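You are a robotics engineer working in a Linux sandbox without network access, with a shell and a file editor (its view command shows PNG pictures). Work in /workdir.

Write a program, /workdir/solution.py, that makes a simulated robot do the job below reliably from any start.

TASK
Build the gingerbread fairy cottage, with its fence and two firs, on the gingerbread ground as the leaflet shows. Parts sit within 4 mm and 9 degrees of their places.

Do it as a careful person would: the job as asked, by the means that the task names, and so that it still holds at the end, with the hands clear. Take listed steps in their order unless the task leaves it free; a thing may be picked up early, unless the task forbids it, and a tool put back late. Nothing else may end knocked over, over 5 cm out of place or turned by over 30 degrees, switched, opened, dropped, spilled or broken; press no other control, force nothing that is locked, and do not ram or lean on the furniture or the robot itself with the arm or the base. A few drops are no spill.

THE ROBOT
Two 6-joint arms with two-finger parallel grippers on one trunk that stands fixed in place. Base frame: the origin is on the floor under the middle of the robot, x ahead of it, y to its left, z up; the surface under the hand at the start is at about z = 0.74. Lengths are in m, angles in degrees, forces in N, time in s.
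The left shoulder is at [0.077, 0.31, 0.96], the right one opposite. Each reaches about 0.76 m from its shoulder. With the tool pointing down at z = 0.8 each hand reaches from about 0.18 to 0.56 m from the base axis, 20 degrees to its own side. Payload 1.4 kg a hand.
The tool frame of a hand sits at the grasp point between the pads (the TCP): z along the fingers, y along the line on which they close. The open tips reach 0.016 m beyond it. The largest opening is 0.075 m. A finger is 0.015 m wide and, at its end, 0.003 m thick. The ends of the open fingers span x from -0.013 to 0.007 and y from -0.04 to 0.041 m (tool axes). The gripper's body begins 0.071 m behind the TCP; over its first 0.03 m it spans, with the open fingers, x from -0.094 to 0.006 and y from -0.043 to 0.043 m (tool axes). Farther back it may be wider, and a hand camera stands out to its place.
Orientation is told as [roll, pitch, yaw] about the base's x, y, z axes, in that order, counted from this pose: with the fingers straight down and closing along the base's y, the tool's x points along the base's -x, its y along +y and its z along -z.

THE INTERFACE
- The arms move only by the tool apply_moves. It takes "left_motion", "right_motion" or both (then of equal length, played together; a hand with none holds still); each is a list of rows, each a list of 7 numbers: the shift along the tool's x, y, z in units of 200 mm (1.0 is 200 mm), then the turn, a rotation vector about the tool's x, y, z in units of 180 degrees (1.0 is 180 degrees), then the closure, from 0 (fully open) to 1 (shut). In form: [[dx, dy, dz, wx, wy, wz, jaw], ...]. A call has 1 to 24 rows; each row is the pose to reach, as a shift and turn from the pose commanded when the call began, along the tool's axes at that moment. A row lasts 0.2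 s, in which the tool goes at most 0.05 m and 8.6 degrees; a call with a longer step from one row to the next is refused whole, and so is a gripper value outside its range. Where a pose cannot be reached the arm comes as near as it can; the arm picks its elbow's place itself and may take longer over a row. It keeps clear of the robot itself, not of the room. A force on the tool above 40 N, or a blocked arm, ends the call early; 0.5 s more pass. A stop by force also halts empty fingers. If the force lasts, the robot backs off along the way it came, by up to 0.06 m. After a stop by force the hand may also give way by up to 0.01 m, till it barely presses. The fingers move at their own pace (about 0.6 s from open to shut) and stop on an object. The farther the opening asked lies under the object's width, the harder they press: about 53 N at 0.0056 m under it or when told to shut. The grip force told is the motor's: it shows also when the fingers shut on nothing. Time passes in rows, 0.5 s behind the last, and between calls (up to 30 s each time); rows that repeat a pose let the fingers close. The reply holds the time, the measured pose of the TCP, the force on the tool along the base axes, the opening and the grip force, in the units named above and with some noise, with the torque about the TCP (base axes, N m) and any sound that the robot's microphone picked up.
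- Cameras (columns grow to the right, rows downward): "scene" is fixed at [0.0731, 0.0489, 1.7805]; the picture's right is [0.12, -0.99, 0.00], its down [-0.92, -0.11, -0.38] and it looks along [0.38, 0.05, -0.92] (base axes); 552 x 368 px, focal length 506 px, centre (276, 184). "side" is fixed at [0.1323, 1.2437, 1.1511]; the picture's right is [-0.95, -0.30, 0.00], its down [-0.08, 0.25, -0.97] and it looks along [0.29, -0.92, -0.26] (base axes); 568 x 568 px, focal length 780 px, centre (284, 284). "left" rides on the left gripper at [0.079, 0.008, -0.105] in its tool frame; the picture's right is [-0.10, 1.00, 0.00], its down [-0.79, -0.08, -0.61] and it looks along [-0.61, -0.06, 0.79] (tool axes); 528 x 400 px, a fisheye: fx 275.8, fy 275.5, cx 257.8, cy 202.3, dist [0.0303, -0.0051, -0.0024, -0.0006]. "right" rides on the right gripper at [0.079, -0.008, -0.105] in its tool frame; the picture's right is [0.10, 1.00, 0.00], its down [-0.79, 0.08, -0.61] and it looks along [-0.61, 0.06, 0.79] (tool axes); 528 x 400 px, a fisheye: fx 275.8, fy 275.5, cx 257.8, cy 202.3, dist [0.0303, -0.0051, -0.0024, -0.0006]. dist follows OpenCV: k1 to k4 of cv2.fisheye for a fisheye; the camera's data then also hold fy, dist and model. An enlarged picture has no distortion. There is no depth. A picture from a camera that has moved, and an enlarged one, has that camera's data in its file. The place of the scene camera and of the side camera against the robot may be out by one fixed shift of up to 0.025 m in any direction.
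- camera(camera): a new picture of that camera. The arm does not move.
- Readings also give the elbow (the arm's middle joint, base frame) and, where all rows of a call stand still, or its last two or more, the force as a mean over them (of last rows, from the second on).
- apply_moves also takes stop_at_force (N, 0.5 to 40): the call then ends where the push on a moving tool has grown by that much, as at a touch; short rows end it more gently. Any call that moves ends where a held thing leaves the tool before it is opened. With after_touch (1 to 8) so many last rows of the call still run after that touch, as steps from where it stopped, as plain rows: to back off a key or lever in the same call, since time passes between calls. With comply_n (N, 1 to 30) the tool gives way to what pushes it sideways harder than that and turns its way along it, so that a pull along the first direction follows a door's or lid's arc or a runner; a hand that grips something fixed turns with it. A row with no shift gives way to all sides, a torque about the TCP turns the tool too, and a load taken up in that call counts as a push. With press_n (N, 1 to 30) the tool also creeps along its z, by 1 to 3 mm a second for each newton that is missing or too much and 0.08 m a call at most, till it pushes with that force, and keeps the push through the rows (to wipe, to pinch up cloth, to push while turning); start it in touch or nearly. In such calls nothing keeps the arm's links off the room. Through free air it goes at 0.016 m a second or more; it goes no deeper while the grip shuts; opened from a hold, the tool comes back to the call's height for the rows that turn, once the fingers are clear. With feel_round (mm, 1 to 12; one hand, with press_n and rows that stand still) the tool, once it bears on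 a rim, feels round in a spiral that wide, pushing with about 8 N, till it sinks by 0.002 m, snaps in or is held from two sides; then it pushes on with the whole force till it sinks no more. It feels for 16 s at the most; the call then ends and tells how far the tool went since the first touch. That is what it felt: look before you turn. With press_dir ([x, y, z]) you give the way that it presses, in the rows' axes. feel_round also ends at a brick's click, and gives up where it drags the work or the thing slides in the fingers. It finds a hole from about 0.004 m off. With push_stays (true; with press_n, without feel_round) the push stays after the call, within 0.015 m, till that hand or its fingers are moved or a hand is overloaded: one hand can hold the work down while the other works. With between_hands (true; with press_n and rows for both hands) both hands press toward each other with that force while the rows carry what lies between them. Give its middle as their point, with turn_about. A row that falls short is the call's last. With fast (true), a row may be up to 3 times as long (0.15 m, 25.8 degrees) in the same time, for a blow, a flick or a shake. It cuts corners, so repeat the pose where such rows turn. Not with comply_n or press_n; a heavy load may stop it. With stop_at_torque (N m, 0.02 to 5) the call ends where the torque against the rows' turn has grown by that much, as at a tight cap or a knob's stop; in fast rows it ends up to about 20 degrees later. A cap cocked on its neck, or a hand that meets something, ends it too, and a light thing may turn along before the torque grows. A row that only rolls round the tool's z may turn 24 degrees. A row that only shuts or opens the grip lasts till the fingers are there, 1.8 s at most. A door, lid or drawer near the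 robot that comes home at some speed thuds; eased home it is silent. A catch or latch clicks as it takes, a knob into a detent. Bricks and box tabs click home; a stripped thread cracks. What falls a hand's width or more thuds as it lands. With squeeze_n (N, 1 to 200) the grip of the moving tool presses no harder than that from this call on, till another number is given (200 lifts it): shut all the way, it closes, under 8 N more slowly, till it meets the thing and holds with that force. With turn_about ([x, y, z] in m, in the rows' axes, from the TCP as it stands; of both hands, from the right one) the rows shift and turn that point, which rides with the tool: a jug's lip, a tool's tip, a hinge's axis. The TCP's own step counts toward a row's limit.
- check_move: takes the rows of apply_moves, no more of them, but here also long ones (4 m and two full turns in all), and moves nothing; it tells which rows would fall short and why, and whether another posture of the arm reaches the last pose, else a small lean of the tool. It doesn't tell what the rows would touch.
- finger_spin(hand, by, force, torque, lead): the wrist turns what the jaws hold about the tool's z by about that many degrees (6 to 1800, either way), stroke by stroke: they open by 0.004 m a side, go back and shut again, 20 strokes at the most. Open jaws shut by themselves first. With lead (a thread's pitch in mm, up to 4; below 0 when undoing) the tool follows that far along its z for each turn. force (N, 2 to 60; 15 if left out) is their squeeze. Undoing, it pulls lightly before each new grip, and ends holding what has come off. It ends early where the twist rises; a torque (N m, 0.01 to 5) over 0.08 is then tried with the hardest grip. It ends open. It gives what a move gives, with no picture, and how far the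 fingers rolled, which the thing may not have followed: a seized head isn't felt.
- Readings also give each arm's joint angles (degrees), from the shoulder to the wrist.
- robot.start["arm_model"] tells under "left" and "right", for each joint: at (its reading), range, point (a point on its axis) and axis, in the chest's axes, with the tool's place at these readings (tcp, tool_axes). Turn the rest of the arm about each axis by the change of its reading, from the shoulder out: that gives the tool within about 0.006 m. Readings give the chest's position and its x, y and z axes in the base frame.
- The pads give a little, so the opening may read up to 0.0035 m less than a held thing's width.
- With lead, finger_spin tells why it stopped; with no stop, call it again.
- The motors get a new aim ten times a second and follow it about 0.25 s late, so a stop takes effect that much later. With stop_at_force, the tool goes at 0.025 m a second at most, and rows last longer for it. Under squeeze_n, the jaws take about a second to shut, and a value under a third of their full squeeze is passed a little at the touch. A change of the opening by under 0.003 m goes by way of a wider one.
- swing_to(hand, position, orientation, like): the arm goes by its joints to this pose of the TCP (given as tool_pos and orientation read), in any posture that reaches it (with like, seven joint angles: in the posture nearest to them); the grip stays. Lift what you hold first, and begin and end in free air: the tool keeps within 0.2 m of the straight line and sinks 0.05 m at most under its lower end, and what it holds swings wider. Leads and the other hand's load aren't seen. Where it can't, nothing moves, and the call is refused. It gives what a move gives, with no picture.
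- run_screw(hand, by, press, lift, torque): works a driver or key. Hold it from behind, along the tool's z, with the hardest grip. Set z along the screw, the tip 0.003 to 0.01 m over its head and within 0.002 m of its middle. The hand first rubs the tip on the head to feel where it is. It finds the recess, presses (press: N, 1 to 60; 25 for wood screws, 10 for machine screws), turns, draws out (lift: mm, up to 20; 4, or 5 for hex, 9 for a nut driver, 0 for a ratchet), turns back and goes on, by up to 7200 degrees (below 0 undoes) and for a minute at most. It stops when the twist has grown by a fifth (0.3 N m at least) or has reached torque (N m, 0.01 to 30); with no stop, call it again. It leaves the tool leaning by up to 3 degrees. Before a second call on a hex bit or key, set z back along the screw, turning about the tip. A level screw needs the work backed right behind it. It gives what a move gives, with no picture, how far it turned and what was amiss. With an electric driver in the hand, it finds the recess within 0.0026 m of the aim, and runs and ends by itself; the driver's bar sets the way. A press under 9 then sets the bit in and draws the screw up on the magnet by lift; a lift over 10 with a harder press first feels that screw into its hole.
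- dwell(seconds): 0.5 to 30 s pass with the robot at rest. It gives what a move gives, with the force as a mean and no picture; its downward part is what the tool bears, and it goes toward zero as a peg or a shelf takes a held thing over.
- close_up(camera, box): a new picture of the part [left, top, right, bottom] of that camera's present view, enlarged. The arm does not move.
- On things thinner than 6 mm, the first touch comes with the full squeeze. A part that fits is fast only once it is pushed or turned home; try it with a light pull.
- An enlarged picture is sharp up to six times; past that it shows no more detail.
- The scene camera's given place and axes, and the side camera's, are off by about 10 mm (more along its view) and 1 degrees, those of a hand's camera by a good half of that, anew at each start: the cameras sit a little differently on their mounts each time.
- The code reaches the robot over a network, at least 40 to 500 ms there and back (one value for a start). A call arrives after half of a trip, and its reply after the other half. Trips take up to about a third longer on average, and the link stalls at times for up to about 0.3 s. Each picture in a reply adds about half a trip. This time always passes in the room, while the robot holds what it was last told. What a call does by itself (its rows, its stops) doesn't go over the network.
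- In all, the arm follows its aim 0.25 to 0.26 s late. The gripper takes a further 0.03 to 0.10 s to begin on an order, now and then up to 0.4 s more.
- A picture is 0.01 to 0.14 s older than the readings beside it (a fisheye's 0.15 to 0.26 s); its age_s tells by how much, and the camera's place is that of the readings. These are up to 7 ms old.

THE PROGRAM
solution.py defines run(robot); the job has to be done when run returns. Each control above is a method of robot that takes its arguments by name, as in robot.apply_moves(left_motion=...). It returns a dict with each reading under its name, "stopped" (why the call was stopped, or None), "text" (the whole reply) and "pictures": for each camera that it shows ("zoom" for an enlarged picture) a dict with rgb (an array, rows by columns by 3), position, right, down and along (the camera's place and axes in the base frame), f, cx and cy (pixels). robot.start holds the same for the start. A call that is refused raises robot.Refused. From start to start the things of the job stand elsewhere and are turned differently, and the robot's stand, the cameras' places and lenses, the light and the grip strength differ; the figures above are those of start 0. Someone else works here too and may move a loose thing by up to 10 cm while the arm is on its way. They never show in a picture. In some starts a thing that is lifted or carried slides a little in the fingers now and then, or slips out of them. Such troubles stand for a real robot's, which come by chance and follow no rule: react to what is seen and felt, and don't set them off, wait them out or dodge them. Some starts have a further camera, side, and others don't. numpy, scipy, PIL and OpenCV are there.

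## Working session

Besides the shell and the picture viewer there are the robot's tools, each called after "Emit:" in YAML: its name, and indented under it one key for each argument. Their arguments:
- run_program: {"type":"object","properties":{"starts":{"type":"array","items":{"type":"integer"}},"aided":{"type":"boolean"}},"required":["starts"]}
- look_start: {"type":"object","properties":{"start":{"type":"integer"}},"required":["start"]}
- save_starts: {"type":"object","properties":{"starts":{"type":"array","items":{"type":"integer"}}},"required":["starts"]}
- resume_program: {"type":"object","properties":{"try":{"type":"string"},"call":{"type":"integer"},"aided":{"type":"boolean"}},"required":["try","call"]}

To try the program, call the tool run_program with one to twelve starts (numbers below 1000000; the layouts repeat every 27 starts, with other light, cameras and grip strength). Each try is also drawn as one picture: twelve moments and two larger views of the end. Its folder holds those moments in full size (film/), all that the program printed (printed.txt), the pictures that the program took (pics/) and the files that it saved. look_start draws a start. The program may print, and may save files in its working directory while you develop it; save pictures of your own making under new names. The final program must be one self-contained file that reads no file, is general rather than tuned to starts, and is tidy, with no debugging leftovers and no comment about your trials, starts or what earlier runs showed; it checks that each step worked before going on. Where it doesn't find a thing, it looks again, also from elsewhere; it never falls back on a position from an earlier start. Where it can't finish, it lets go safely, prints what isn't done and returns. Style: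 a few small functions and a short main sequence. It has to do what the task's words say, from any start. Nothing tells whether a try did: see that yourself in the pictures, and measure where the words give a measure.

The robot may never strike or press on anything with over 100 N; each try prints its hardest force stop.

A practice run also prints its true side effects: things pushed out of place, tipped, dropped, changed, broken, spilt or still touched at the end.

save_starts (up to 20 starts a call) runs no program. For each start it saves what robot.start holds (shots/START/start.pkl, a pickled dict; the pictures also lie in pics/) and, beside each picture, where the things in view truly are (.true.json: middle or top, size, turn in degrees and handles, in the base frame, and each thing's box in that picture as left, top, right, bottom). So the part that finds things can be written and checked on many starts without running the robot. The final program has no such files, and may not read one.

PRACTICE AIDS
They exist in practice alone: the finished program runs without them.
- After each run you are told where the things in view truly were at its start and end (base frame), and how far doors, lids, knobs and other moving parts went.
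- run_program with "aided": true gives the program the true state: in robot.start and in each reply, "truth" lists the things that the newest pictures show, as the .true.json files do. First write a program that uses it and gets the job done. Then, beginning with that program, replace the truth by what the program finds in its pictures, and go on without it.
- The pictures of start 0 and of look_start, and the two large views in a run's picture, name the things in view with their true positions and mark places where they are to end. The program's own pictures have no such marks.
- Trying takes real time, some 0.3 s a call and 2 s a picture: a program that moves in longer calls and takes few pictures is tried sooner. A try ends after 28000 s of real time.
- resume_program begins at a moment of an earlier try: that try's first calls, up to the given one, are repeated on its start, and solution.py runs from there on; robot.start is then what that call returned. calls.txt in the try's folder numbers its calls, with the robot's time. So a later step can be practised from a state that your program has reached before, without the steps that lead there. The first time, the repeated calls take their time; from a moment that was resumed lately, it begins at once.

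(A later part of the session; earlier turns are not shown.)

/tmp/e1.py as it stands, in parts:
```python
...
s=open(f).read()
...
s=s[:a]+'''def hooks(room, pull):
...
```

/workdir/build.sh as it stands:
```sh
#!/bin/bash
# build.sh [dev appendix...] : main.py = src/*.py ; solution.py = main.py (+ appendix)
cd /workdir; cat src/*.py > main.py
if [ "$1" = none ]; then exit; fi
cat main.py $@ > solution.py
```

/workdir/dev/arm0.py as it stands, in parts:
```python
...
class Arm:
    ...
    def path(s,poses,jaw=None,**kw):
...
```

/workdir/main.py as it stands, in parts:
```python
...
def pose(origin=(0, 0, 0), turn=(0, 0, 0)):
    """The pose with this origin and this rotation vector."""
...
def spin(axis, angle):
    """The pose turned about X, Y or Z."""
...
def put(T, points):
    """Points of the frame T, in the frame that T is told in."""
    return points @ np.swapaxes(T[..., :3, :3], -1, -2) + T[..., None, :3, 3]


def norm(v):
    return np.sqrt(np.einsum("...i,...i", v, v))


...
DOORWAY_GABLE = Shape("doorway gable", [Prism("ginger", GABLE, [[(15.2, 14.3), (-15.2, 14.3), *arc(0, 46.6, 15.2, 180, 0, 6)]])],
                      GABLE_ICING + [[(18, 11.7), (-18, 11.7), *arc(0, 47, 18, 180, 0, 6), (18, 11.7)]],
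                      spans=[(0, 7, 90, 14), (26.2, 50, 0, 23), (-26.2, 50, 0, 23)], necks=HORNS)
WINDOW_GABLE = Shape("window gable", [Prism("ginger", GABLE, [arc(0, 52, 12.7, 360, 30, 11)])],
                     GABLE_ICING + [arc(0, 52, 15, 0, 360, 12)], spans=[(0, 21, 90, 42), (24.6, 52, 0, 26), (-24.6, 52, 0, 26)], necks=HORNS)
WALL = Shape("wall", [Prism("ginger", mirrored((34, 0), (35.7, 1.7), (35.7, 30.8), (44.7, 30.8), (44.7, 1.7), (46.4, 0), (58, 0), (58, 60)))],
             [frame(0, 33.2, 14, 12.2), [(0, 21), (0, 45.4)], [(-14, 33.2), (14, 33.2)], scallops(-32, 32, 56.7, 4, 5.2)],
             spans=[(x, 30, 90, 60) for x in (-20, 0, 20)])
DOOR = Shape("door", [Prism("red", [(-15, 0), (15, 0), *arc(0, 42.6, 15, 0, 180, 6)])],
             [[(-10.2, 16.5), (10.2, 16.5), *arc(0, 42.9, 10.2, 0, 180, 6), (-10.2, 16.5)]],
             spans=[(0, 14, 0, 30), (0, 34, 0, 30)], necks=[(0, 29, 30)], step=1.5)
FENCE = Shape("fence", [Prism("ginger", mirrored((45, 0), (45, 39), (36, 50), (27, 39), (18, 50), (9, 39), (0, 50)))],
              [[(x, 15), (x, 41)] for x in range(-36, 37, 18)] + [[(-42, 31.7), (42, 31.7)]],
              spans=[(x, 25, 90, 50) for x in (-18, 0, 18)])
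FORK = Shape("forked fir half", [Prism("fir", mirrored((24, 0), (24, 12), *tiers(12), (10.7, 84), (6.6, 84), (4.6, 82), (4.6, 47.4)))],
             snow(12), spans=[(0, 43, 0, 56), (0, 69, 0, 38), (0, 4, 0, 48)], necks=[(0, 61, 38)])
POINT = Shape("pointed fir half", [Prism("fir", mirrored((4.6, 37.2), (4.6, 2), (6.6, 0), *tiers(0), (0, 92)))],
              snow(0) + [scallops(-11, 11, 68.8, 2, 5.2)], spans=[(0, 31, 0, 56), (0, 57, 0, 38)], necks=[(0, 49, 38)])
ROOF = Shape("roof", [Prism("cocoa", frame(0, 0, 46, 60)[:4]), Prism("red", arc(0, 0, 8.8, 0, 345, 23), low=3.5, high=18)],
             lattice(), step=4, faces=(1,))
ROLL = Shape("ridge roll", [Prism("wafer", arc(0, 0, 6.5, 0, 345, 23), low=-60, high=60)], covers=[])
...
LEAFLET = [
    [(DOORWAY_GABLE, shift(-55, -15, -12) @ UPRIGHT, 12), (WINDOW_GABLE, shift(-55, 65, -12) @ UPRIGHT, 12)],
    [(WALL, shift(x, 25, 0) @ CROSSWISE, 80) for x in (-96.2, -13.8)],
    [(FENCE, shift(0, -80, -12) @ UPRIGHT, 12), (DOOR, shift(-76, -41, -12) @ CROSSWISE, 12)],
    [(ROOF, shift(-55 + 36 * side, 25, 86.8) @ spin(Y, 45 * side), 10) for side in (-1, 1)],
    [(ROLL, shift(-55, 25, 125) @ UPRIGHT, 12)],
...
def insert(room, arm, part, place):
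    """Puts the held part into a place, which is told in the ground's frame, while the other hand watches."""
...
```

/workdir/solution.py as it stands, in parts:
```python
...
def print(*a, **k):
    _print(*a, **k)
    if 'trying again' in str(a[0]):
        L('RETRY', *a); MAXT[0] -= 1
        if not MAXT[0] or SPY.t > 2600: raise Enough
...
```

```bash
cd /workdir; ./build.sh; cp solution.py dev/solution_061_tidy.py; head -24 solution.py; grep -n -i -E "pickle|open\(|truth|debug|start [0-9]" solution.py; python3 -c "import solution; print('ok')"
```

```text
"""Builds the gingerbread fairy cottage in the order of its leaflet.

Every part is found and measured by fitting its outline and icing to pictures of the hand cameras.
One hand carries a part while the other watches it go into its place.
Lengths are in mm and angles in degrees; a pose is a 4 x 4 matrix, or a stack of them.
"""
import contextlib
import copy
import functools

import cv2
import numpy as np
from scipy.ndimage import gaussian_filter1d
from scipy.optimize import least_squares
from scipy.spatial import KDTree
from scipy.spatial.transform import Rotation

X, Y, Z = np.eye(3)
TABLE, RACKED, RACK, LAWN = 740.0, 746.0, 758.0, 762.0  # heights: table, foot of a racked plate, a rack, the ground
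RANDOM = np.random.default_rng(1)


class Trouble(Exception):
    """A step did not work."""
ok
```

Emit:
run_program:
  starts: [226,227,228,229,230,231,232,233,234,235]

```text
start 226: the program ran to its end; ended at 1527 s after 840 calls; force stops 0; side effects: none; picture: runs/061_start226/film.png
truly, at the start (base frame, m): gingerbread ground middle [0.518, 0.013, 0.751], turned -88.0 degrees; doorway gable middle [0.555, 0.296, 0.811], turned -93.0 degrees; window gable middle [0.605, 0.293, 0.811], turned -93.0 degrees; cottage door middle [0.44, -0.235, 0.775], turned -89.0 degrees; cottage fence middle [0.441, -0.332, 0.771], turned -89.0 degrees; cottage wall middle [0.451, 0.301, 0.776], turned -93.0 degrees; forked fir half middle [0.49, -0.244, 0.788], turned -89.0 degrees; pointed fir half middle [0.54, -0.243, 0.792], turned -89.0 degrees; cottage wall middle [0.501, 0.298, 0.776], turned -93.0 degrees; forked fir half middle [0.491, -0.348, 0.788], turned -89.0 degrees; pointed fir half middle [0.541, -0.347, 0.792], turned -89.0 degrees; cottage roof middle [0.35, 0.423, 0.76], turned -5.0 degrees; cottage roof middle [0.337, 0.273, 0.76], turned -5.0 degrees; wafer ridge roll middle [0.627, -0.235, 0.746], turned -33.0 degrees; moss brownie middle [0.388, -0.53, 0.758], turned -90.0 degrees; marble roof board middle [0.344, 0.348, 0.744], turned -95.0 degrees
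truly, at the end (base frame, m): gingerbread ground middle [0.419, -0.003, 0.751], turned -89.0 degrees; doorway gable middle [0.403, 0.052, 0.815], turned -89.0 degrees; window gable middle [0.484, 0.053, 0.815], turned -89.0 degrees; cottage door middle [0.378, 0.073, 0.779], turned 178.0 degrees; cottage fence middle [0.339, -0.003, 0.775], turned 91.0 degrees; cottage wall middle [0.444, 0.01, 0.792], turned -179.0 degrees; forked fir half middle [0.375, -0.101, 0.792], turned -89.0 degrees; pointed fir half middle [0.473, -0.097, 0.808], turned 1.0 degrees; cottage wall middle [0.443, 0.093, 0.792], turned -179.0 degrees; forked fir half middle [0.473, -0.096, 0.792], turned -89.0 degrees; pointed fir half middle [0.375, -0.102, 0.808], turned 1.0 degrees; cottage roof middle [0.445, 0.095, 0.855], turned -89.0 degrees; cottage roof middle [0.446, 0.011, 0.855], turned -89.0 degrees; wafer ridge roll middle [0.444, 0.053, 0.887], turned -89.0 degrees; moss brownie middle [0.388, -0.53, 0.758], turned -90.0 degrees; marble roof board middle [0.344, 0.348, 0.744], turned -95.0 degrees
the doorway gable slipped out of the left hand; trying again

start 227: the program ran to its end; ended at 1205 s after 653 calls; force stops 0; side effects: none; picture: runs/061_start227/film.png
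truly, at the start (base frame, m): gingerbread ground middle [0.402, 0.006, 0.751], turned -91.0 degrees; doorway gable middle [0.424, 0.318, 0.811], turned -87.0 degrees; window gable middle [0.474, 0.321, 0.811], turned -87.0 degrees; cottage door middle [0.346, -0.229, 0.775], turned -91.0 degrees; cottage fence middle [0.344, -0.326, 0.771], turned -91.0 degrees; cottage wall middle [0.32, 0.312, 0.776], turned -87.0 degrees; forked fir half middle [0.396, -0.24, 0.788], turned -91.0 degrees; pointed fir half middle [0.446, -0.241, 0.792], turned -91.0 degrees; cottage wall middle [0.37, 0.315, 0.776], turned -87.0 degrees; forked fir half middle [0.394, -0.344, 0.788], turned -91.0 degrees; pointed fir half middle [0.444, -0.345, 0.792], turned -91.0 degrees; cottage roof middle [0.219, 0.42, 0.76], turned -1.0 degrees; cottage roof middle [0.216, 0.27, 0.76], turned -1.0 degrees; wafer ridge roll middle [0.665, -0.317, 0.746], turned -179.0 degrees; fir drying rack middle [0.395, -0.292, 0.749], turned -91.0 degrees; marble roof board middle [0.217, 0.345, 0.744], turned -91.0 degrees
truly, at the end (base frame, m): gingerbread ground middle [0.379, 0.049, 0.751], turned -91.0 degrees; doorway gable middle [0.363, 0.105, 0.815], turned -91.0 degrees; window gable middle [0.444, 0.103, 0.815], turned -91.0 degrees; cottage door middle [0.339, 0.126, 0.779], turned -2.0 degrees; cottage fence middle [0.299, 0.051, 0.775], turned 89.0 degrees; cottage wall middle [0.403, 0.062, 0.792], turned 179.0 degrees; forked fir half middle [0.333, -0.048, 0.792], turned -91.0 degrees; pointed fir half middle [0.333, -0.048, 0.808], turned -1.0 degrees; cottage wall middle [0.404, 0.144, 0.792], turned 179.0 degrees; forked fir half middle [0.43, -0.046, 0.792], turned -90.0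 degrees; pointed fir half middle [0.43, -0.045, 0.808], turned 0.0 degrees; cottage roof middle [0.401, 0.146, 0.855], turned -91.0 degrees; cottage roof middle [0.402, 0.062, 0.855], turned 89.0 degrees; wafer ridge roll middle [0.405, 0.104, 0.887], turned -91.0 degrees; moss brownie middle [0.288, -0.53, 0.758], turned -90.0 degrees; marble brownie board middle [0.348, -0.53, 0.744], turned -90.0 degrees

start 228: the program ran to its end; ended at 1069 s after 593 calls; force stops 0; side effects: none; picture: runs/061_start228/film.png
truly, at the start (base frame, m): gingerbread ground middle [0.498, 0.11, 0.751], turned -90.0 degrees; doorway gable middle [0.571, 0.429, 0.811], turned -93.0 degrees; window gable middle [0.621, 0.426, 0.811], turned -93.0 degrees; cottage door middle [0.473, -0.116, 0.775], turned -97.0 degrees; cottage fence middle [0.461, -0.213, 0.771], turned -97.0 degrees; cottage wall middle [0.467, 0.435, 0.776], turned -93.0 degrees; forked fir half middle [0.521, -0.132, 0.788], turned -97.0 degrees; pointed fir half middle [0.571, -0.138, 0.792], turned -97.0 degrees; cottage wall middle [0.517, 0.432, 0.776], turned -93.0 degrees; forked fir half middle [0.509, -0.236, 0.788], turned -97.0 degrees; pointed fir half middle [0.558, -0.242, 0.792], turned -97.0 degrees; cottage roof middle [0.354, 0.476, 0.76], turned -175.0 degrees; cottage roof middle [0.317, 0.284, 0.76], turned 179.0 degrees; wafer ridge roll middle [0.26, -0.122, 0.747], turned 138.0 degrees; marble roof board middle [0.335, 0.431, 0.744], turned -93.0 degrees; moss brownie middle [0.388, -0.43, 0.758], turned -90.0 degrees
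truly, at the end (base frame, m): gingerbread ground middle [0.491, 0.096, 0.751], turned -90.0 degrees; doorway gable middle [0.475, 0.152, 0.815], turned -91.0 degrees; window gable middle [0.557, 0.15, 0.815], turned -90.0 degrees; cottage door middle [0.451, 0.173, 0.779], turned 179.0 degrees; cottage fence middle [0.411, 0.096, 0.775], turned -90.0 degrees; cottage wall middle [0.516, 0.109, 0.792], turned 179.0 degrees; forked fir half middle [0.445, -0.001, 0.792], turned -90.0 degrees; pointed fir half middle [0.446, -0.001, 0.808], turned 0.0 degrees; cottage wall middle [0.517, 0.193, 0.792], turned 179.0 degrees; forked fir half middle [0.543, 0.002, 0.792], turned -90.0 degrees; pointed fir half middle [0.543, 0.002, 0.808], turned 0.0 degrees; cottage roof middle [0.517, 0.193, 0.855], turned -91.0 degrees; cottage roof middle [0.518, 0.109, 0.855], turned 89.0 degrees; wafer ridge roll middle [0.517, 0.151, 0.887], turned -91.0 degrees; moss brownie middle [0.388, -0.43, 0.758], turned -90.0 degrees; marble roof board middle [0.335, 0.431, 0.744], turned -93.0 degrees
the door has moved; trying again

start 229: the program ran to its end; ended at 1263 s after 664 calls; force stops 0; side effects: none; picture: runs/061_start229/film.png
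truly, at the start (base frame, m): gingerbread ground middle [0.514, 0.094, 0.751], turned -90.0 degrees; doorway gable middle [0.567, 0.422, 0.811], turned -87.0 degrees; window gable middle [0.617, 0.425, 0.811], turned -87.0 degrees; cottage door middle [0.452, -0.169, 0.775], turned -78.0 degrees; cottage fence middle [0.472, -0.264, 0.771], turned -78.0 degrees; cottage wall middle [0.463, 0.417, 0.776], turned -87.0 degrees; forked fir half middle [0.503, -0.168, 0.788], turned -78.0 degrees; pointed fir half middle [0.552, -0.158, 0.792], turned -78.0 degrees; cottage wall middle [0.513, 0.419, 0.776], turned -87.0 degrees; forked fir half middle [0.524, -0.27, 0.788], turned -78.0 degrees; pointed fir half middle [0.573, -0.26, 0.792], turned -78.0 degrees; cottage roof middle [0.338, 0.515, 0.76], turned 1.0 degrees; cottage roof middle [0.346, 0.344, 0.76], turned 6.0 degrees; wafer ridge roll middle [0.306, 0.001, 0.746], turned -151.0 degrees; marble roof board middle [0.339, 0.419, 0.744], turned -84.0 degrees; moss brownie middle [0.388, -0.43, 0.758], turned -90.0 degrees
truly, at the end (base frame, m): gingerbread ground middle [0.469, 0.079, 0.751], turned -91.0 degrees; doorway gable middle [0.454, 0.135, 0.815], turned -91.0 degrees; window gable middle [0.535, 0.134, 0.815], turned -91.0 degrees; cottage door middle [0.43, 0.155, 0.779], turned -1.0 degrees; cottage fence middle [0.389, 0.08, 0.775], turned 89.0 degrees; cottage wall middle [0.493, 0.093, 0.792], turned 179.0 degrees; forked fir half middle [0.52, -0.016, 0.792], turned -90.0 degrees; pointed fir half middle [0.52, -0.015, 0.808], turned 0.0 degrees; cottage wall middle [0.495, 0.175, 0.792], turned 179.0 degrees; forked fir half middle [0.422, -0.018, 0.792], turned -91.0 degrees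; pointed fir half middle [0.422, -0.019, 0.808], turned -1.0 degrees; cottage roof middle [0.493, 0.092, 0.855], turned -91.0 degrees; cottage roof middle [0.497, 0.177, 0.855], turned 89.0 degrees; wafer ridge roll middle [0.495, 0.134, 0.887], turned -91.0 degrees; moss brownie middle [0.388, -0.43, 0.758], turned -90.0 degrees; marble roof board middle [0.339, 0.419, 0.744], turned -84.0 degrees
truly, parts that move: green brownie box right front ear turns from 90 (shut) to 0 (open) degrees: -0 at the start, -0 to -0 on the way, -0 at the end
the fingers missed the doorway gable; trying again
the door has moved; trying again

start 230: the program ran to its end; ended at 1194 s after 666 calls; force stops 0; side effects: none; picture: runs/061_start230/film.png
truly, at the start (base frame, m): gingerbread ground middle [0.469, 0.029, 0.751], turned -91.0 degrees; doorway gable middle [0.578, 0.335, 0.811], turned -88.0 degrees; window gable middle [0.628, 0.337, 0.811], turned -88.0 degrees; cottage door middle [0.378, -0.226, 0.775], turned -90.0 degrees; cottage fence middle [0.379, -0.323, 0.771], turned -90.0 degrees; cottage wall middle [0.474, 0.331, 0.776], turned -88.0 degrees; forked fir half middle [0.428, -0.236, 0.788], turned -90.0 degrees; pointed fir half middle [0.478, -0.235, 0.792], turned -90.0 degrees; cottage wall middle [0.524, 0.333, 0.776], turned -88.0 degrees; forked fir half middle [0.429, -0.34, 0.788], turned -90.0 degrees; pointed fir half middle [0.479, -0.339, 0.792], turned -90.0 degrees; cottage roof middle [0.289, 0.434, 0.76], turned -162.0 degrees; cottage roof middle [0.284, 0.231, 0.76], turned -2.0 degrees; wafer ridge roll middle [0.239, -0.258, 0.746], turned 2.0 degrees; marble roof board middle [0.286, 0.306, 0.744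], turned -92.0 degrees; moss brownie middle [0.338, -0.53, 0.758], turned -90.0 degrees
truly, at the end (base frame, m): gingerbread ground middle [0.469, 0.029, 0.751], turned -91.0 degrees; doorway gable middle [0.455, 0.084, 0.815], turned -91.0 degrees; window gable middle [0.536, 0.082, 0.815], turned -91.0 degrees; cottage door middle [0.429, 0.104, 0.779], turned -2.0 degrees; cottage fence middle [0.39, 0.032, 0.775], turned 89.0 degrees; cottage wall middle [0.495, 0.041, 0.792], turned 179.0 degrees; forked fir half middle [0.519, -0.066, 0.792], turned -91.0 degrees; pointed fir half middle [0.422, -0.068, 0.808], turned -1.0 degrees; cottage wall middle [0.497, 0.123, 0.792], turned 179.0 degrees; forked fir half middle [0.422, -0.068, 0.792], turned -91.0 degrees; pointed fir half middle [0.52, -0.066, 0.808], turned -1.0 degrees; cottage roof middle [0.496, 0.125, 0.855], turned 89.0 degrees; cottage roof middle [0.495, 0.04, 0.855], turned -91.0 degrees; wafer ridge roll middle [0.496, 0.083, 0.887], turned -91.0 degrees; moss brownie middle [0.338, -0.53, 0.758], turned -90.0 degrees; marble brownie board middle [0.398, -0.53, 0.744], turned -90.0 degrees
the left arm was stopped: stopped in row 5 (left hand): the held thing left the tool; the commanded pose is now the measured one; trying again
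the door cannot be made out over its place; trying again
the left arm was stopped: left hand out of reach, approached as far as the arm can; trying again

start 231: the program ran to its end; ended at 1523 s after 675 calls; force stops 0; side effects: none; picture: runs/061_start231/film.png
truly, at the start (base frame, m): gingerbread ground middle [0.442, 0.042, 0.751], turned -175.0 degrees; doorway gable middle [0.551, 0.356, 0.811], turned -103.0 degrees; window gable middle [0.6, 0.345, 0.811], turned -103.0 degrees; cottage door middle [0.523, -0.188, 0.775], turned -93.0 degrees; cottage fence middle [0.518, -0.284, 0.771], turned -93.0 degrees; cottage wall middle [0.449, 0.379, 0.776], turned -103.0 degrees; forked fir half middle [0.572, -0.2, 0.788], turned -93.0 degrees; pointed fir half middle [0.622, -0.203, 0.792], turned -93.0 degrees; cottage wall middle [0.498, 0.368, 0.776], turned -103.0 degrees; forked fir half middle [0.567, -0.304, 0.788], turned -93.0 degrees; pointed fir half middle [0.617, -0.307, 0.792], turned -93.0 degrees; cottage roof middle [0.321, 0.49, 0.76], turned 14.0 degrees; cottage roof middle [0.344, 0.327, 0.76], turned 1.0 degrees; wafer ridge roll middle [0.442, -0.296, 0.747], turned 36.0 degrees; marble wafer board middle [0.334, -0.271, 0.748], turned -76.0 degrees; marble roof board middle [0.342, 0.402, 0.744], turned -89.0 degrees
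truly, at the end (base frame, m): gingerbread ground middle [0.457, 0.082, 0.751], turned -178.0 degrees; doorway gable middle [0.511, 0.098, 0.815], turned -178.0 degrees; window gable middle [0.513, 0.016, 0.815], turned -179.0 degrees; cottage door middle [0.531, 0.124, 0.779], turned 92.0 degrees; cottage fence middle [0.454, 0.162, 0.775], turned -179.0 degrees; cottage wall middle [0.553, 0.059, 0.792], turned 91.0 degrees; forked fir half middle [0.363, 0.028, 0.792], turned 2.0 degrees; pointed fir half middle [0.363, 0.028, 0.808], turned -88.0 degrees; cottage wall middle [0.471, 0.057, 0.792], turned 91.0 degrees; forked fir half middle [0.358, 0.124, 0.792], turned 2.0 degrees; pointed fir half middle [0.358, 0.125, 0.808], turned -89.0 degrees; cottage roof middle [0.555, 0.059, 0.855], turned 1.0 degrees; cottage roof middle [0.47, 0.058, 0.855], turned 1.0 degrees; wafer ridge roll middle [0.512, 0.058, 0.887], turned 1.0 degrees; moss brownie middle [0.388, -0.48, 0.758], turned -90.0 degrees; marble roof board middle [0.342, 0.402, 0.744], turned -89.0 degrees

start 232: the program ran to its end; ended at 1425 s after 688 calls; force stops 0; side effects: none; picture: runs/061_start232/film.png
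truly, at the start (base frame, m): gingerbread ground middle [0.483, 0.051, 0.751], turned -95.0 degrees; doorway gable middle [0.572, 0.399, 0.811], turned -93.0 degrees; window gable middle [0.622, 0.397, 0.811], turned -93.0 degrees; cottage door middle [0.484, -0.182, 0.775], turned -104.0 degrees; cottage fence middle [0.46, -0.276, 0.771], turned -104.0 degrees; cottage wall middle [0.467, 0.406, 0.776], turned -93.0 degrees; forked fir half middle [0.53, -0.204, 0.788], turned -104.0 degrees; pointed fir half middle [0.579, -0.217, 0.792], turned -104.0 degrees; cottage wall middle [0.517, 0.403, 0.776], turned -93.0 degrees; forked fir half middle [0.505, -0.305, 0.788], turned -104.0 degrees; pointed fir half middle [0.553, -0.318, 0.792], turned -104.0 degrees; cottage roof middle [0.322, 0.477, 0.76], turned -69.0 degrees; cottage roof middle [0.34, 0.297, 0.76], turned -1.0 degrees; wafer ridge roll middle [0.362, -0.347, 0.751], turned 28.0 degrees; moss brownie middle [0.388, -0.48, 0.758], turned -90.0 degrees; marble roof board middle [0.341, 0.372, 0.744], turned -91.0 degrees
truly, at the end (base frame, m): gingerbread ground middle [0.412, 0.066, 0.751], turned -94.0 degrees; doorway gable middle [0.401, 0.122, 0.815], turned -94.0 degrees; window gable middle [0.481, 0.116, 0.815], turned -94.0 degrees; cottage door middle [0.376, 0.145, 0.779], turned 175.0 degrees; cottage fence middle [0.333, 0.073, 0.775], turned -94.0 degrees; cottage wall middle [0.438, 0.078, 0.792], turned 176.0 degrees; forked fir half middle [0.36, -0.027, 0.792], turned -94.0 degrees; pointed fir half middle [0.36, -0.027, 0.808], turned -4.0 degrees; cottage wall middle [0.444, 0.16, 0.792], turned 176.0 degrees; forked fir half middle [0.456, -0.031, 0.792], turned -94.0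 degrees; pointed fir half middle [0.456, -0.031, 0.808], turned -4.0 degrees; cottage roof middle [0.437, 0.077, 0.855], turned -94.0 degrees; cottage roof middle [0.443, 0.161, 0.855], turned 86.0 degrees; wafer ridge roll middle [0.442, 0.119, 0.887], turned 86.0 degrees; moss brownie middle [0.388, -0.48, 0.758], turned -90.0 degrees; marble roof board middle [0.341, 0.373, 0.744], turned -92.0 degrees
truly, parts that move: green brownie box right front ear turns from 90 (shut) to 0 (open) degrees: -0 at the start, -0 to -0 on the way, -0 at the end
something is in the way of the fingers at the ground; trying again
the door does not go in; trying again

start 233: the program ran to its end; ended at 1003 s after 566 calls; force stops 0; side effects: none; picture: runs/061_start233/film.png
truly, at the start (base frame, m): gingerbread ground middle [0.528, 0.168, 0.751], turned -96.0 degrees; doorway gable middle [0.555, 0.457, 0.811], turned -94.0 degrees; window gable middle [0.605, 0.454, 0.811], turned -94.0 degrees; cottage door middle [0.511, -0.12, 0.775], turned -86.0 degrees; cottage fence middle [0.518, -0.217, 0.771], turned -86.0 degrees; cottage wall middle [0.451, 0.465, 0.776], turned -94.0 degrees; forked fir half middle [0.562, -0.127, 0.788], turned -86.0 degrees; pointed fir half middle [0.612, -0.123, 0.792], turned -86.0 degrees; cottage wall middle [0.501, 0.461, 0.776], turned -94.0 degrees; forked fir half middle [0.569, -0.23, 0.788], turned -86.0 degrees; pointed fir half middle [0.619, -0.227, 0.792], turned -86.0 degrees; cottage roof middle [0.326, 0.564, 0.76], turned 138.0 degrees; cottage roof middle [0.325, 0.385, 0.76], turned -3.0 degrees; wafer ridge roll middle [0.364, -0.278, 0.746], turned -63.0 degrees; marble roof board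 middle [0.33, 0.46, 0.744], turned -93.0 degrees; moss brownie middle [0.388, -0.38, 0.758], turned -90.0 degrees
truly, at the end (base frame, m): gingerbread ground middle [0.432, 0.096, 0.751], turned -92.0 degrees; doorway gable middle [0.419, 0.152, 0.815], turned -92.0 degrees; window gable middle [0.499, 0.149, 0.815], turned -92.0 degrees; cottage door middle [0.393, 0.173, 0.779], turned 177.0 degrees; cottage fence middle [0.353, 0.097, 0.775], turned -92.0 degrees; cottage wall middle [0.458, 0.109, 0.792], turned 178.0 degrees; forked fir half middle [0.481, 0.0, 0.792], turned -92.0 degrees; pointed fir half middle [0.48, 0.001, 0.808], turned -1.0 degrees; cottage wall middle [0.461, 0.192, 0.792], turned 178.0 degrees; forked fir half middle [0.384, 0.0, 0.792], turned -91.0 degrees; pointed fir half middle [0.384, 0.001, 0.808], turned -1.0 degrees; cottage roof middle [0.46, 0.193, 0.855], turned 88.0 degrees; cottage roof middle [0.46, 0.108, 0.855], turned -92.0 degrees; wafer ridge roll middle [0.46, 0.15, 0.887], turned -92.0 degrees; marble roof board middle [0.33, 0.46, 0.744], turned -93.0 degrees; moss brownie middle [0.388, -0.38, 0.758], turned -90.0 degrees
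truly, parts that move: green brownie box right front ear turns from 90 (shut) to 0 (open) degrees: -0 at the start, -0 to -0 on the way, -0 at the end

start 234: the program ran to its end; ended at 1709 s after 834 calls; force stops 0; side effects: none; picture: runs/061_start234/film.png
truly, at the start (base frame, m): gingerbread ground middle [0.521, 0.085, 0.751], turned -91.0 degrees; doorway gable middle [0.558, 0.385, 0.811], turned -81.0 degrees; window gable middle [0.608, 0.392, 0.811], turned -81.0 degrees; cottage door middle [0.485, -0.21, 0.775], turned -102.0 degrees; cottage fence middle [0.465, -0.304, 0.771], turned -102.0 degrees; cottage wall middle [0.455, 0.369, 0.776], turned -81.0 degrees; forked fir half middle [0.532, -0.23, 0.788], turned -102.0 degrees; pointed fir half middle [0.581, -0.241, 0.792], turned -102.0 degrees; cottage wall middle [0.504, 0.377, 0.776], turned -81.0 degrees; forked fir half middle [0.51, -0.332, 0.788], turned -102.0 degrees; pointed fir half middle [0.559, -0.342, 0.792], turned -102.0 degrees; cottage roof middle [0.336, 0.423, 0.76], turned -5.0 degrees; cottage roof middle [0.334, 0.055, 0.752], turned -4.0 degrees; wafer ridge roll middle [0.325, -0.146, 0.754], turned 90.0 degrees; marble roof board middle [0.334, 0.331, 0.744], turned -91.0 degrees; moss brownie middle [0.388, -0.48, 0.758], turned -90.0 degrees
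truly, at the end (base frame, m): gingerbread ground middle [0.476, 0.069, 0.751], turned -93.0 degrees; doorway gable middle [0.464, 0.125, 0.815], turned -93.0 degrees; window gable middle [0.545, 0.12, 0.815], turned -93.0 degrees; cottage door middle [0.439, 0.147, 0.779], turned 177.0 degrees; cottage fence middle [0.396, 0.074, 0.775], turned -93.0 degrees; cottage wall middle [0.502, 0.081, 0.792], turned 176.0 degrees; forked fir half middle [0.425, -0.026, 0.792], turned -93.0 degrees; pointed fir half middle [0.425, -0.026, 0.808], turned -3.0 degrees; cottage wall middle [0.507, 0.165, 0.792], turned 176.0 degrees; forked fir half middle [0.522, -0.029, 0.792], turned -93.0 degrees; pointed fir half middle [0.523, -0.028, 0.808], turned -3.0 degrees; cottage roof middle [0.505, 0.164, 0.855], turned -93.0 degrees; cottage roof middle [0.503, 0.08, 0.855], turned -93.0 degrees; wafer ridge roll middle [0.505, 0.122, 0.887], turned 87.0 degrees; moss brownie middle [0.388, -0.48, 0.758], turned -90.0 degrees; marble roof board middle [0.329, 0.331, 0.744], turned -93.0 degrees
the wall does not go in; trying again
the fingers missed the wall; trying again
the fingers missed the wall; trying again
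the fingers missed the wall; trying again
the fingers missed the wall; trying again

start 235: the program ran to its end; ended at 2327 s after 1177 calls; force stops 0; side effects: hut door broken; picture: runs/061_start235/film.png
truly, at the start (base frame, m): gingerbread ground middle [0.525, 0.088, 0.751], turned -178.0 degrees; doorway gable middle [0.619, 0.328, 0.811], turned -106.0 degrees; window gable middle [0.667, 0.315, 0.811], turned -106.0 degrees; cottage door middle [0.492, -0.213, 0.775], turned -91.0 degrees; cottage fence middle [0.491, -0.31, 0.771], turned -91.0 degrees; cottage wall middle [0.518, 0.357, 0.776], turned -106.0 degrees; forked fir half middle [0.542, -0.224, 0.788], turned -91.0 degrees; pointed fir half middle [0.592, -0.224, 0.792], turned -91.0 degrees; cottage wall middle [0.567, 0.343, 0.776], turned -106.0 degrees; forked fir half middle [0.541, -0.328, 0.788], turned -91.0 degrees; pointed fir half middle [0.591, -0.328, 0.792], turned -91.0 degrees; cottage roof middle [0.391, 0.445, 0.76], turned -3.0 degrees; cottage roof middle [0.383, 0.296, 0.76], turned -3.0 degrees; wafer ridge roll middle [0.553, -0.104, 0.746], turned 113.0 degrees; marble roof board middle [0.387, 0.37, 0.744], turned -93.0 degrees; moss brownie middle [0.438, -0.48, 0.758], turned -90.0 degrees
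truly, at the end (base frame, m): gingerbread ground middle [0.375, 0.111, 0.751], turned -173.0 degrees; doorway gable middle [0.427, 0.131, 0.815], turned -173.0 degrees; window gable middle [0.437, 0.052, 0.815], turned -173.0 degrees; cottage door middle [0.492, -0.232, 0.775], turned -94.0 degrees; cottage fence middle [0.367, 0.19, 0.775], turned 6.0 degrees; cottage wall middle [0.473, 0.097, 0.792], turned 97.0 degrees; forked fir half middle [0.542, -0.224, 0.788], turned -91.0 degrees; pointed fir half middle [0.592, -0.224, 0.792], turned -91.0 degrees; cottage wall middle [0.391, 0.087, 0.792], turned 97.0 degrees; forked fir half middle [0.541, -0.328, 0.788], turned -91.0 degrees; pointed fir half middle [0.591, -0.328, 0.792], turned -91.0 degrees; cottage roof middle [0.391, 0.445, 0.76], turned -3.0 degrees; cottage roof middle [0.383, 0.296, 0.76], turned -3.0 degrees; wafer ridge roll middle [0.553, -0.104, 0.746], turned 113.0 degrees; moss brownie middle [0.438, -0.48, 0.758], turned -90.0 degrees; marble roof board middle [0.387, 0.37, 0.744], turned -93.0 degrees
hing left the tool; the commanded pose is now the measured one; trying again
the fingers missed the door; trying again
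the door could not be put in; trying again
the fingers missed the door; trying again
the fingers missed the door; trying again
the fingers missed the door; trying again
the door could not be put in; trying again
the fingers missed the door; trying again
the fingers missed the door; trying again
the fingers missed the door; trying again
the door could not be put in; trying again
the fingers missed the door; trying again
the fingers missed the door; trying again
the fingers missed the door; trying again
the door could not be put in; trying again
the door has moved; trying again
the fingers missed the door; trying again
the fingers missed the door; trying again
the door could not be put in; trying again
the fingers missed the door; trying again
the fingers missed the door; trying again
the fingers missed the door; trying again
the door could not be put in; trying again
the fingers missed the door; trying again
the fingers missed the door; trying again
the fingers missed the door; trying again
the door could not be put in; trying again
the fingers missed the door; trying again
the fingers missed the door; trying again
the fingers missed the door; trying again
the door could not be put in; trying again
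the fingers missed the door; trying again
the fingers missed the door; trying again
the fingers missed the door; trying again
the door could not be put in; trying again
the fingers missed the door; trying again
the fingers missed the door; trying again
the fingers missed the door; trying again
the door could not be put in; trying again
the fingers missed the door; trying again
the fingers missed the door; trying again
the fingers missed the door; trying again
the door could not be put in; trying again
the fingers missed the door; trying again
the fingers missed the door; trying again
the fingers missed the door; trying again
the door could not be put in; trying again
the door has moved; trying again
the fingers missed the door; trying again
the fingers missed the door; trying again
the door could not be put in; trying again
the fingers missed the door; trying again
the fingers missed the door; trying again
the fingers missed the door; trying again
the door could not be put in; trying again
Stopped because the door could not be put in. Not built in: door, roof, roof, ridge roll, forked fir half, forked fir half, pointed fir half, pointed fir half
```

```bash
cd /workdir; head -12 runs/061_start235/printed.txt | cut -c1-150; cat > /tmp/m.py <<'EOF'
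import sys; sys.path.insert(0,'/workdir')
from main import *
# ground x y angle; gable gable door fence wall wall fork fork point point roof roof roll
D={226:(419,-3,-89,403,52,484,53,378,73,339,-3,444,10,443,93,375,-101,473,-96,473,-97,375,-102,445,95,446,11,444,53),
227:(379,49,-91,363,105,444,103,339,126,299,51,403,62,404,144,333,-48,430,-46,333,-48,430,-45,401,146,402,62,405,104),
228:(491,96,-90,475,152,557,150,451,173,411,96,516,109,517,193,445,-1,543,2,446,-1,543,2,517,193,518,109,517,151),
229:(469,79,-91,454,135,535,134,430,155,389,80,493,93,495,175,520,-16,422,-18,520,-15,422,-19,493,92,497,177,495,134),
230:(469,29,-91,455,84,536,82,429,104,390,32,495,41,497,123,519,-66,422,-68,422,-68,520,-66,496,125,495,40,496,83),
231:(457,82,-178,511,98,513,16,531,124,454,162,553,59,471,57,363,28,358,124,363,28,358,125,555,59,470,58,512,58),
232:(412,66,-94,401,122,481,116,376,145,333,73,438,78,444,160,360,-27,456,-31,360,-27,456,-31,437,77,443,161,442,119),
233:(432,96,-92,419,152,499,149,393,173,353,97,458,109,461,192,481,0,384,0,480,1,384,1,460,193,460,108,460,150),
234:(476,69,-93,464,125,545,120,439,147,396,74,502,81,507,165,425,-26,522,-29,425,-26,523,-28,505,164,503,80,505,122)}
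S=[DOORWAY_GABLE,WINDOW_GABLE,DOOR,FENCE,WALL,WALL,FORK,FORK,POINT,POINT,ROOF,ROOF,ROLL]
R=np.random.default_rng(0)
for k,d in D.items():
    v=np.array(d)+R.uniform(-.5,.5,(4000,len(d)))
    G=pose(np.c_[v[:,:2],0*v[:,0]])@spin(Z,v[:,2]);P=v[:,3:].reshape(-1,13,2)
    E=np.array([np.min([norm(put(G@p,s.middle[None])[:,0,:2]-P[:,i]) for st in LEAFLET for sh,p,_ in st if sh is s],0) for i,s in enumerate(S)])
    w=np.exp(-(E[:10]**2).sum(0)/2/0.8**2);w/=w.sum();m=E@w;i=m.argmax()
    print(k,S[i].name,round(m[i],1),'P(>4)=',round((E.max(0)>4)@w,2))
EOF
python3 /tmp/m.py; ls runs/061_start235/pics | head -4; ls runs/061_start235/film
```

```text
the ground does not come along; trying again
the door slipped out of the right hand; trying again
the left arm was stopped: stopped in row 1 (right hand): the held thing left the tool; the commanded pose is now the measured one; trying again
the fingers missed the door; trying again
the door could not be put in; trying again
the fingers missed the door; trying again
the fingers missed the door; trying again
the fingers missed the door; trying again
the door could not be put in; trying again
the fingers missed the door; trying again
the fingers missed the door; trying again
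the fingers missed the door; trying again
226 roof 2.6 P(>4)= 0.0
227 roof 4.0 P(>4)= 0.55
228 roof 2.2 P(>4)= 0.0
229 roof 2.9 P(>4)= 0.0
230 roof 2.5 P(>4)= 0.0
231 window gable 2.1 P(>4)= 0.0
232 roof 1.8 P(>4)= 0.0
233 roof 2.9 P(>4)= 0.0
234 roof 2.1 P(>4)= 0.0
000_left.json
000_left.png
000_right.json
000_right.png
00_0s.png
01_52s.png
02_109s.png
03_200s.png
04_363s.png
05_561s.png
06_856s.png
07_1057s.png
08_1304s.png
09_1604s.png
10_1972s.png
11_2327s.png
```

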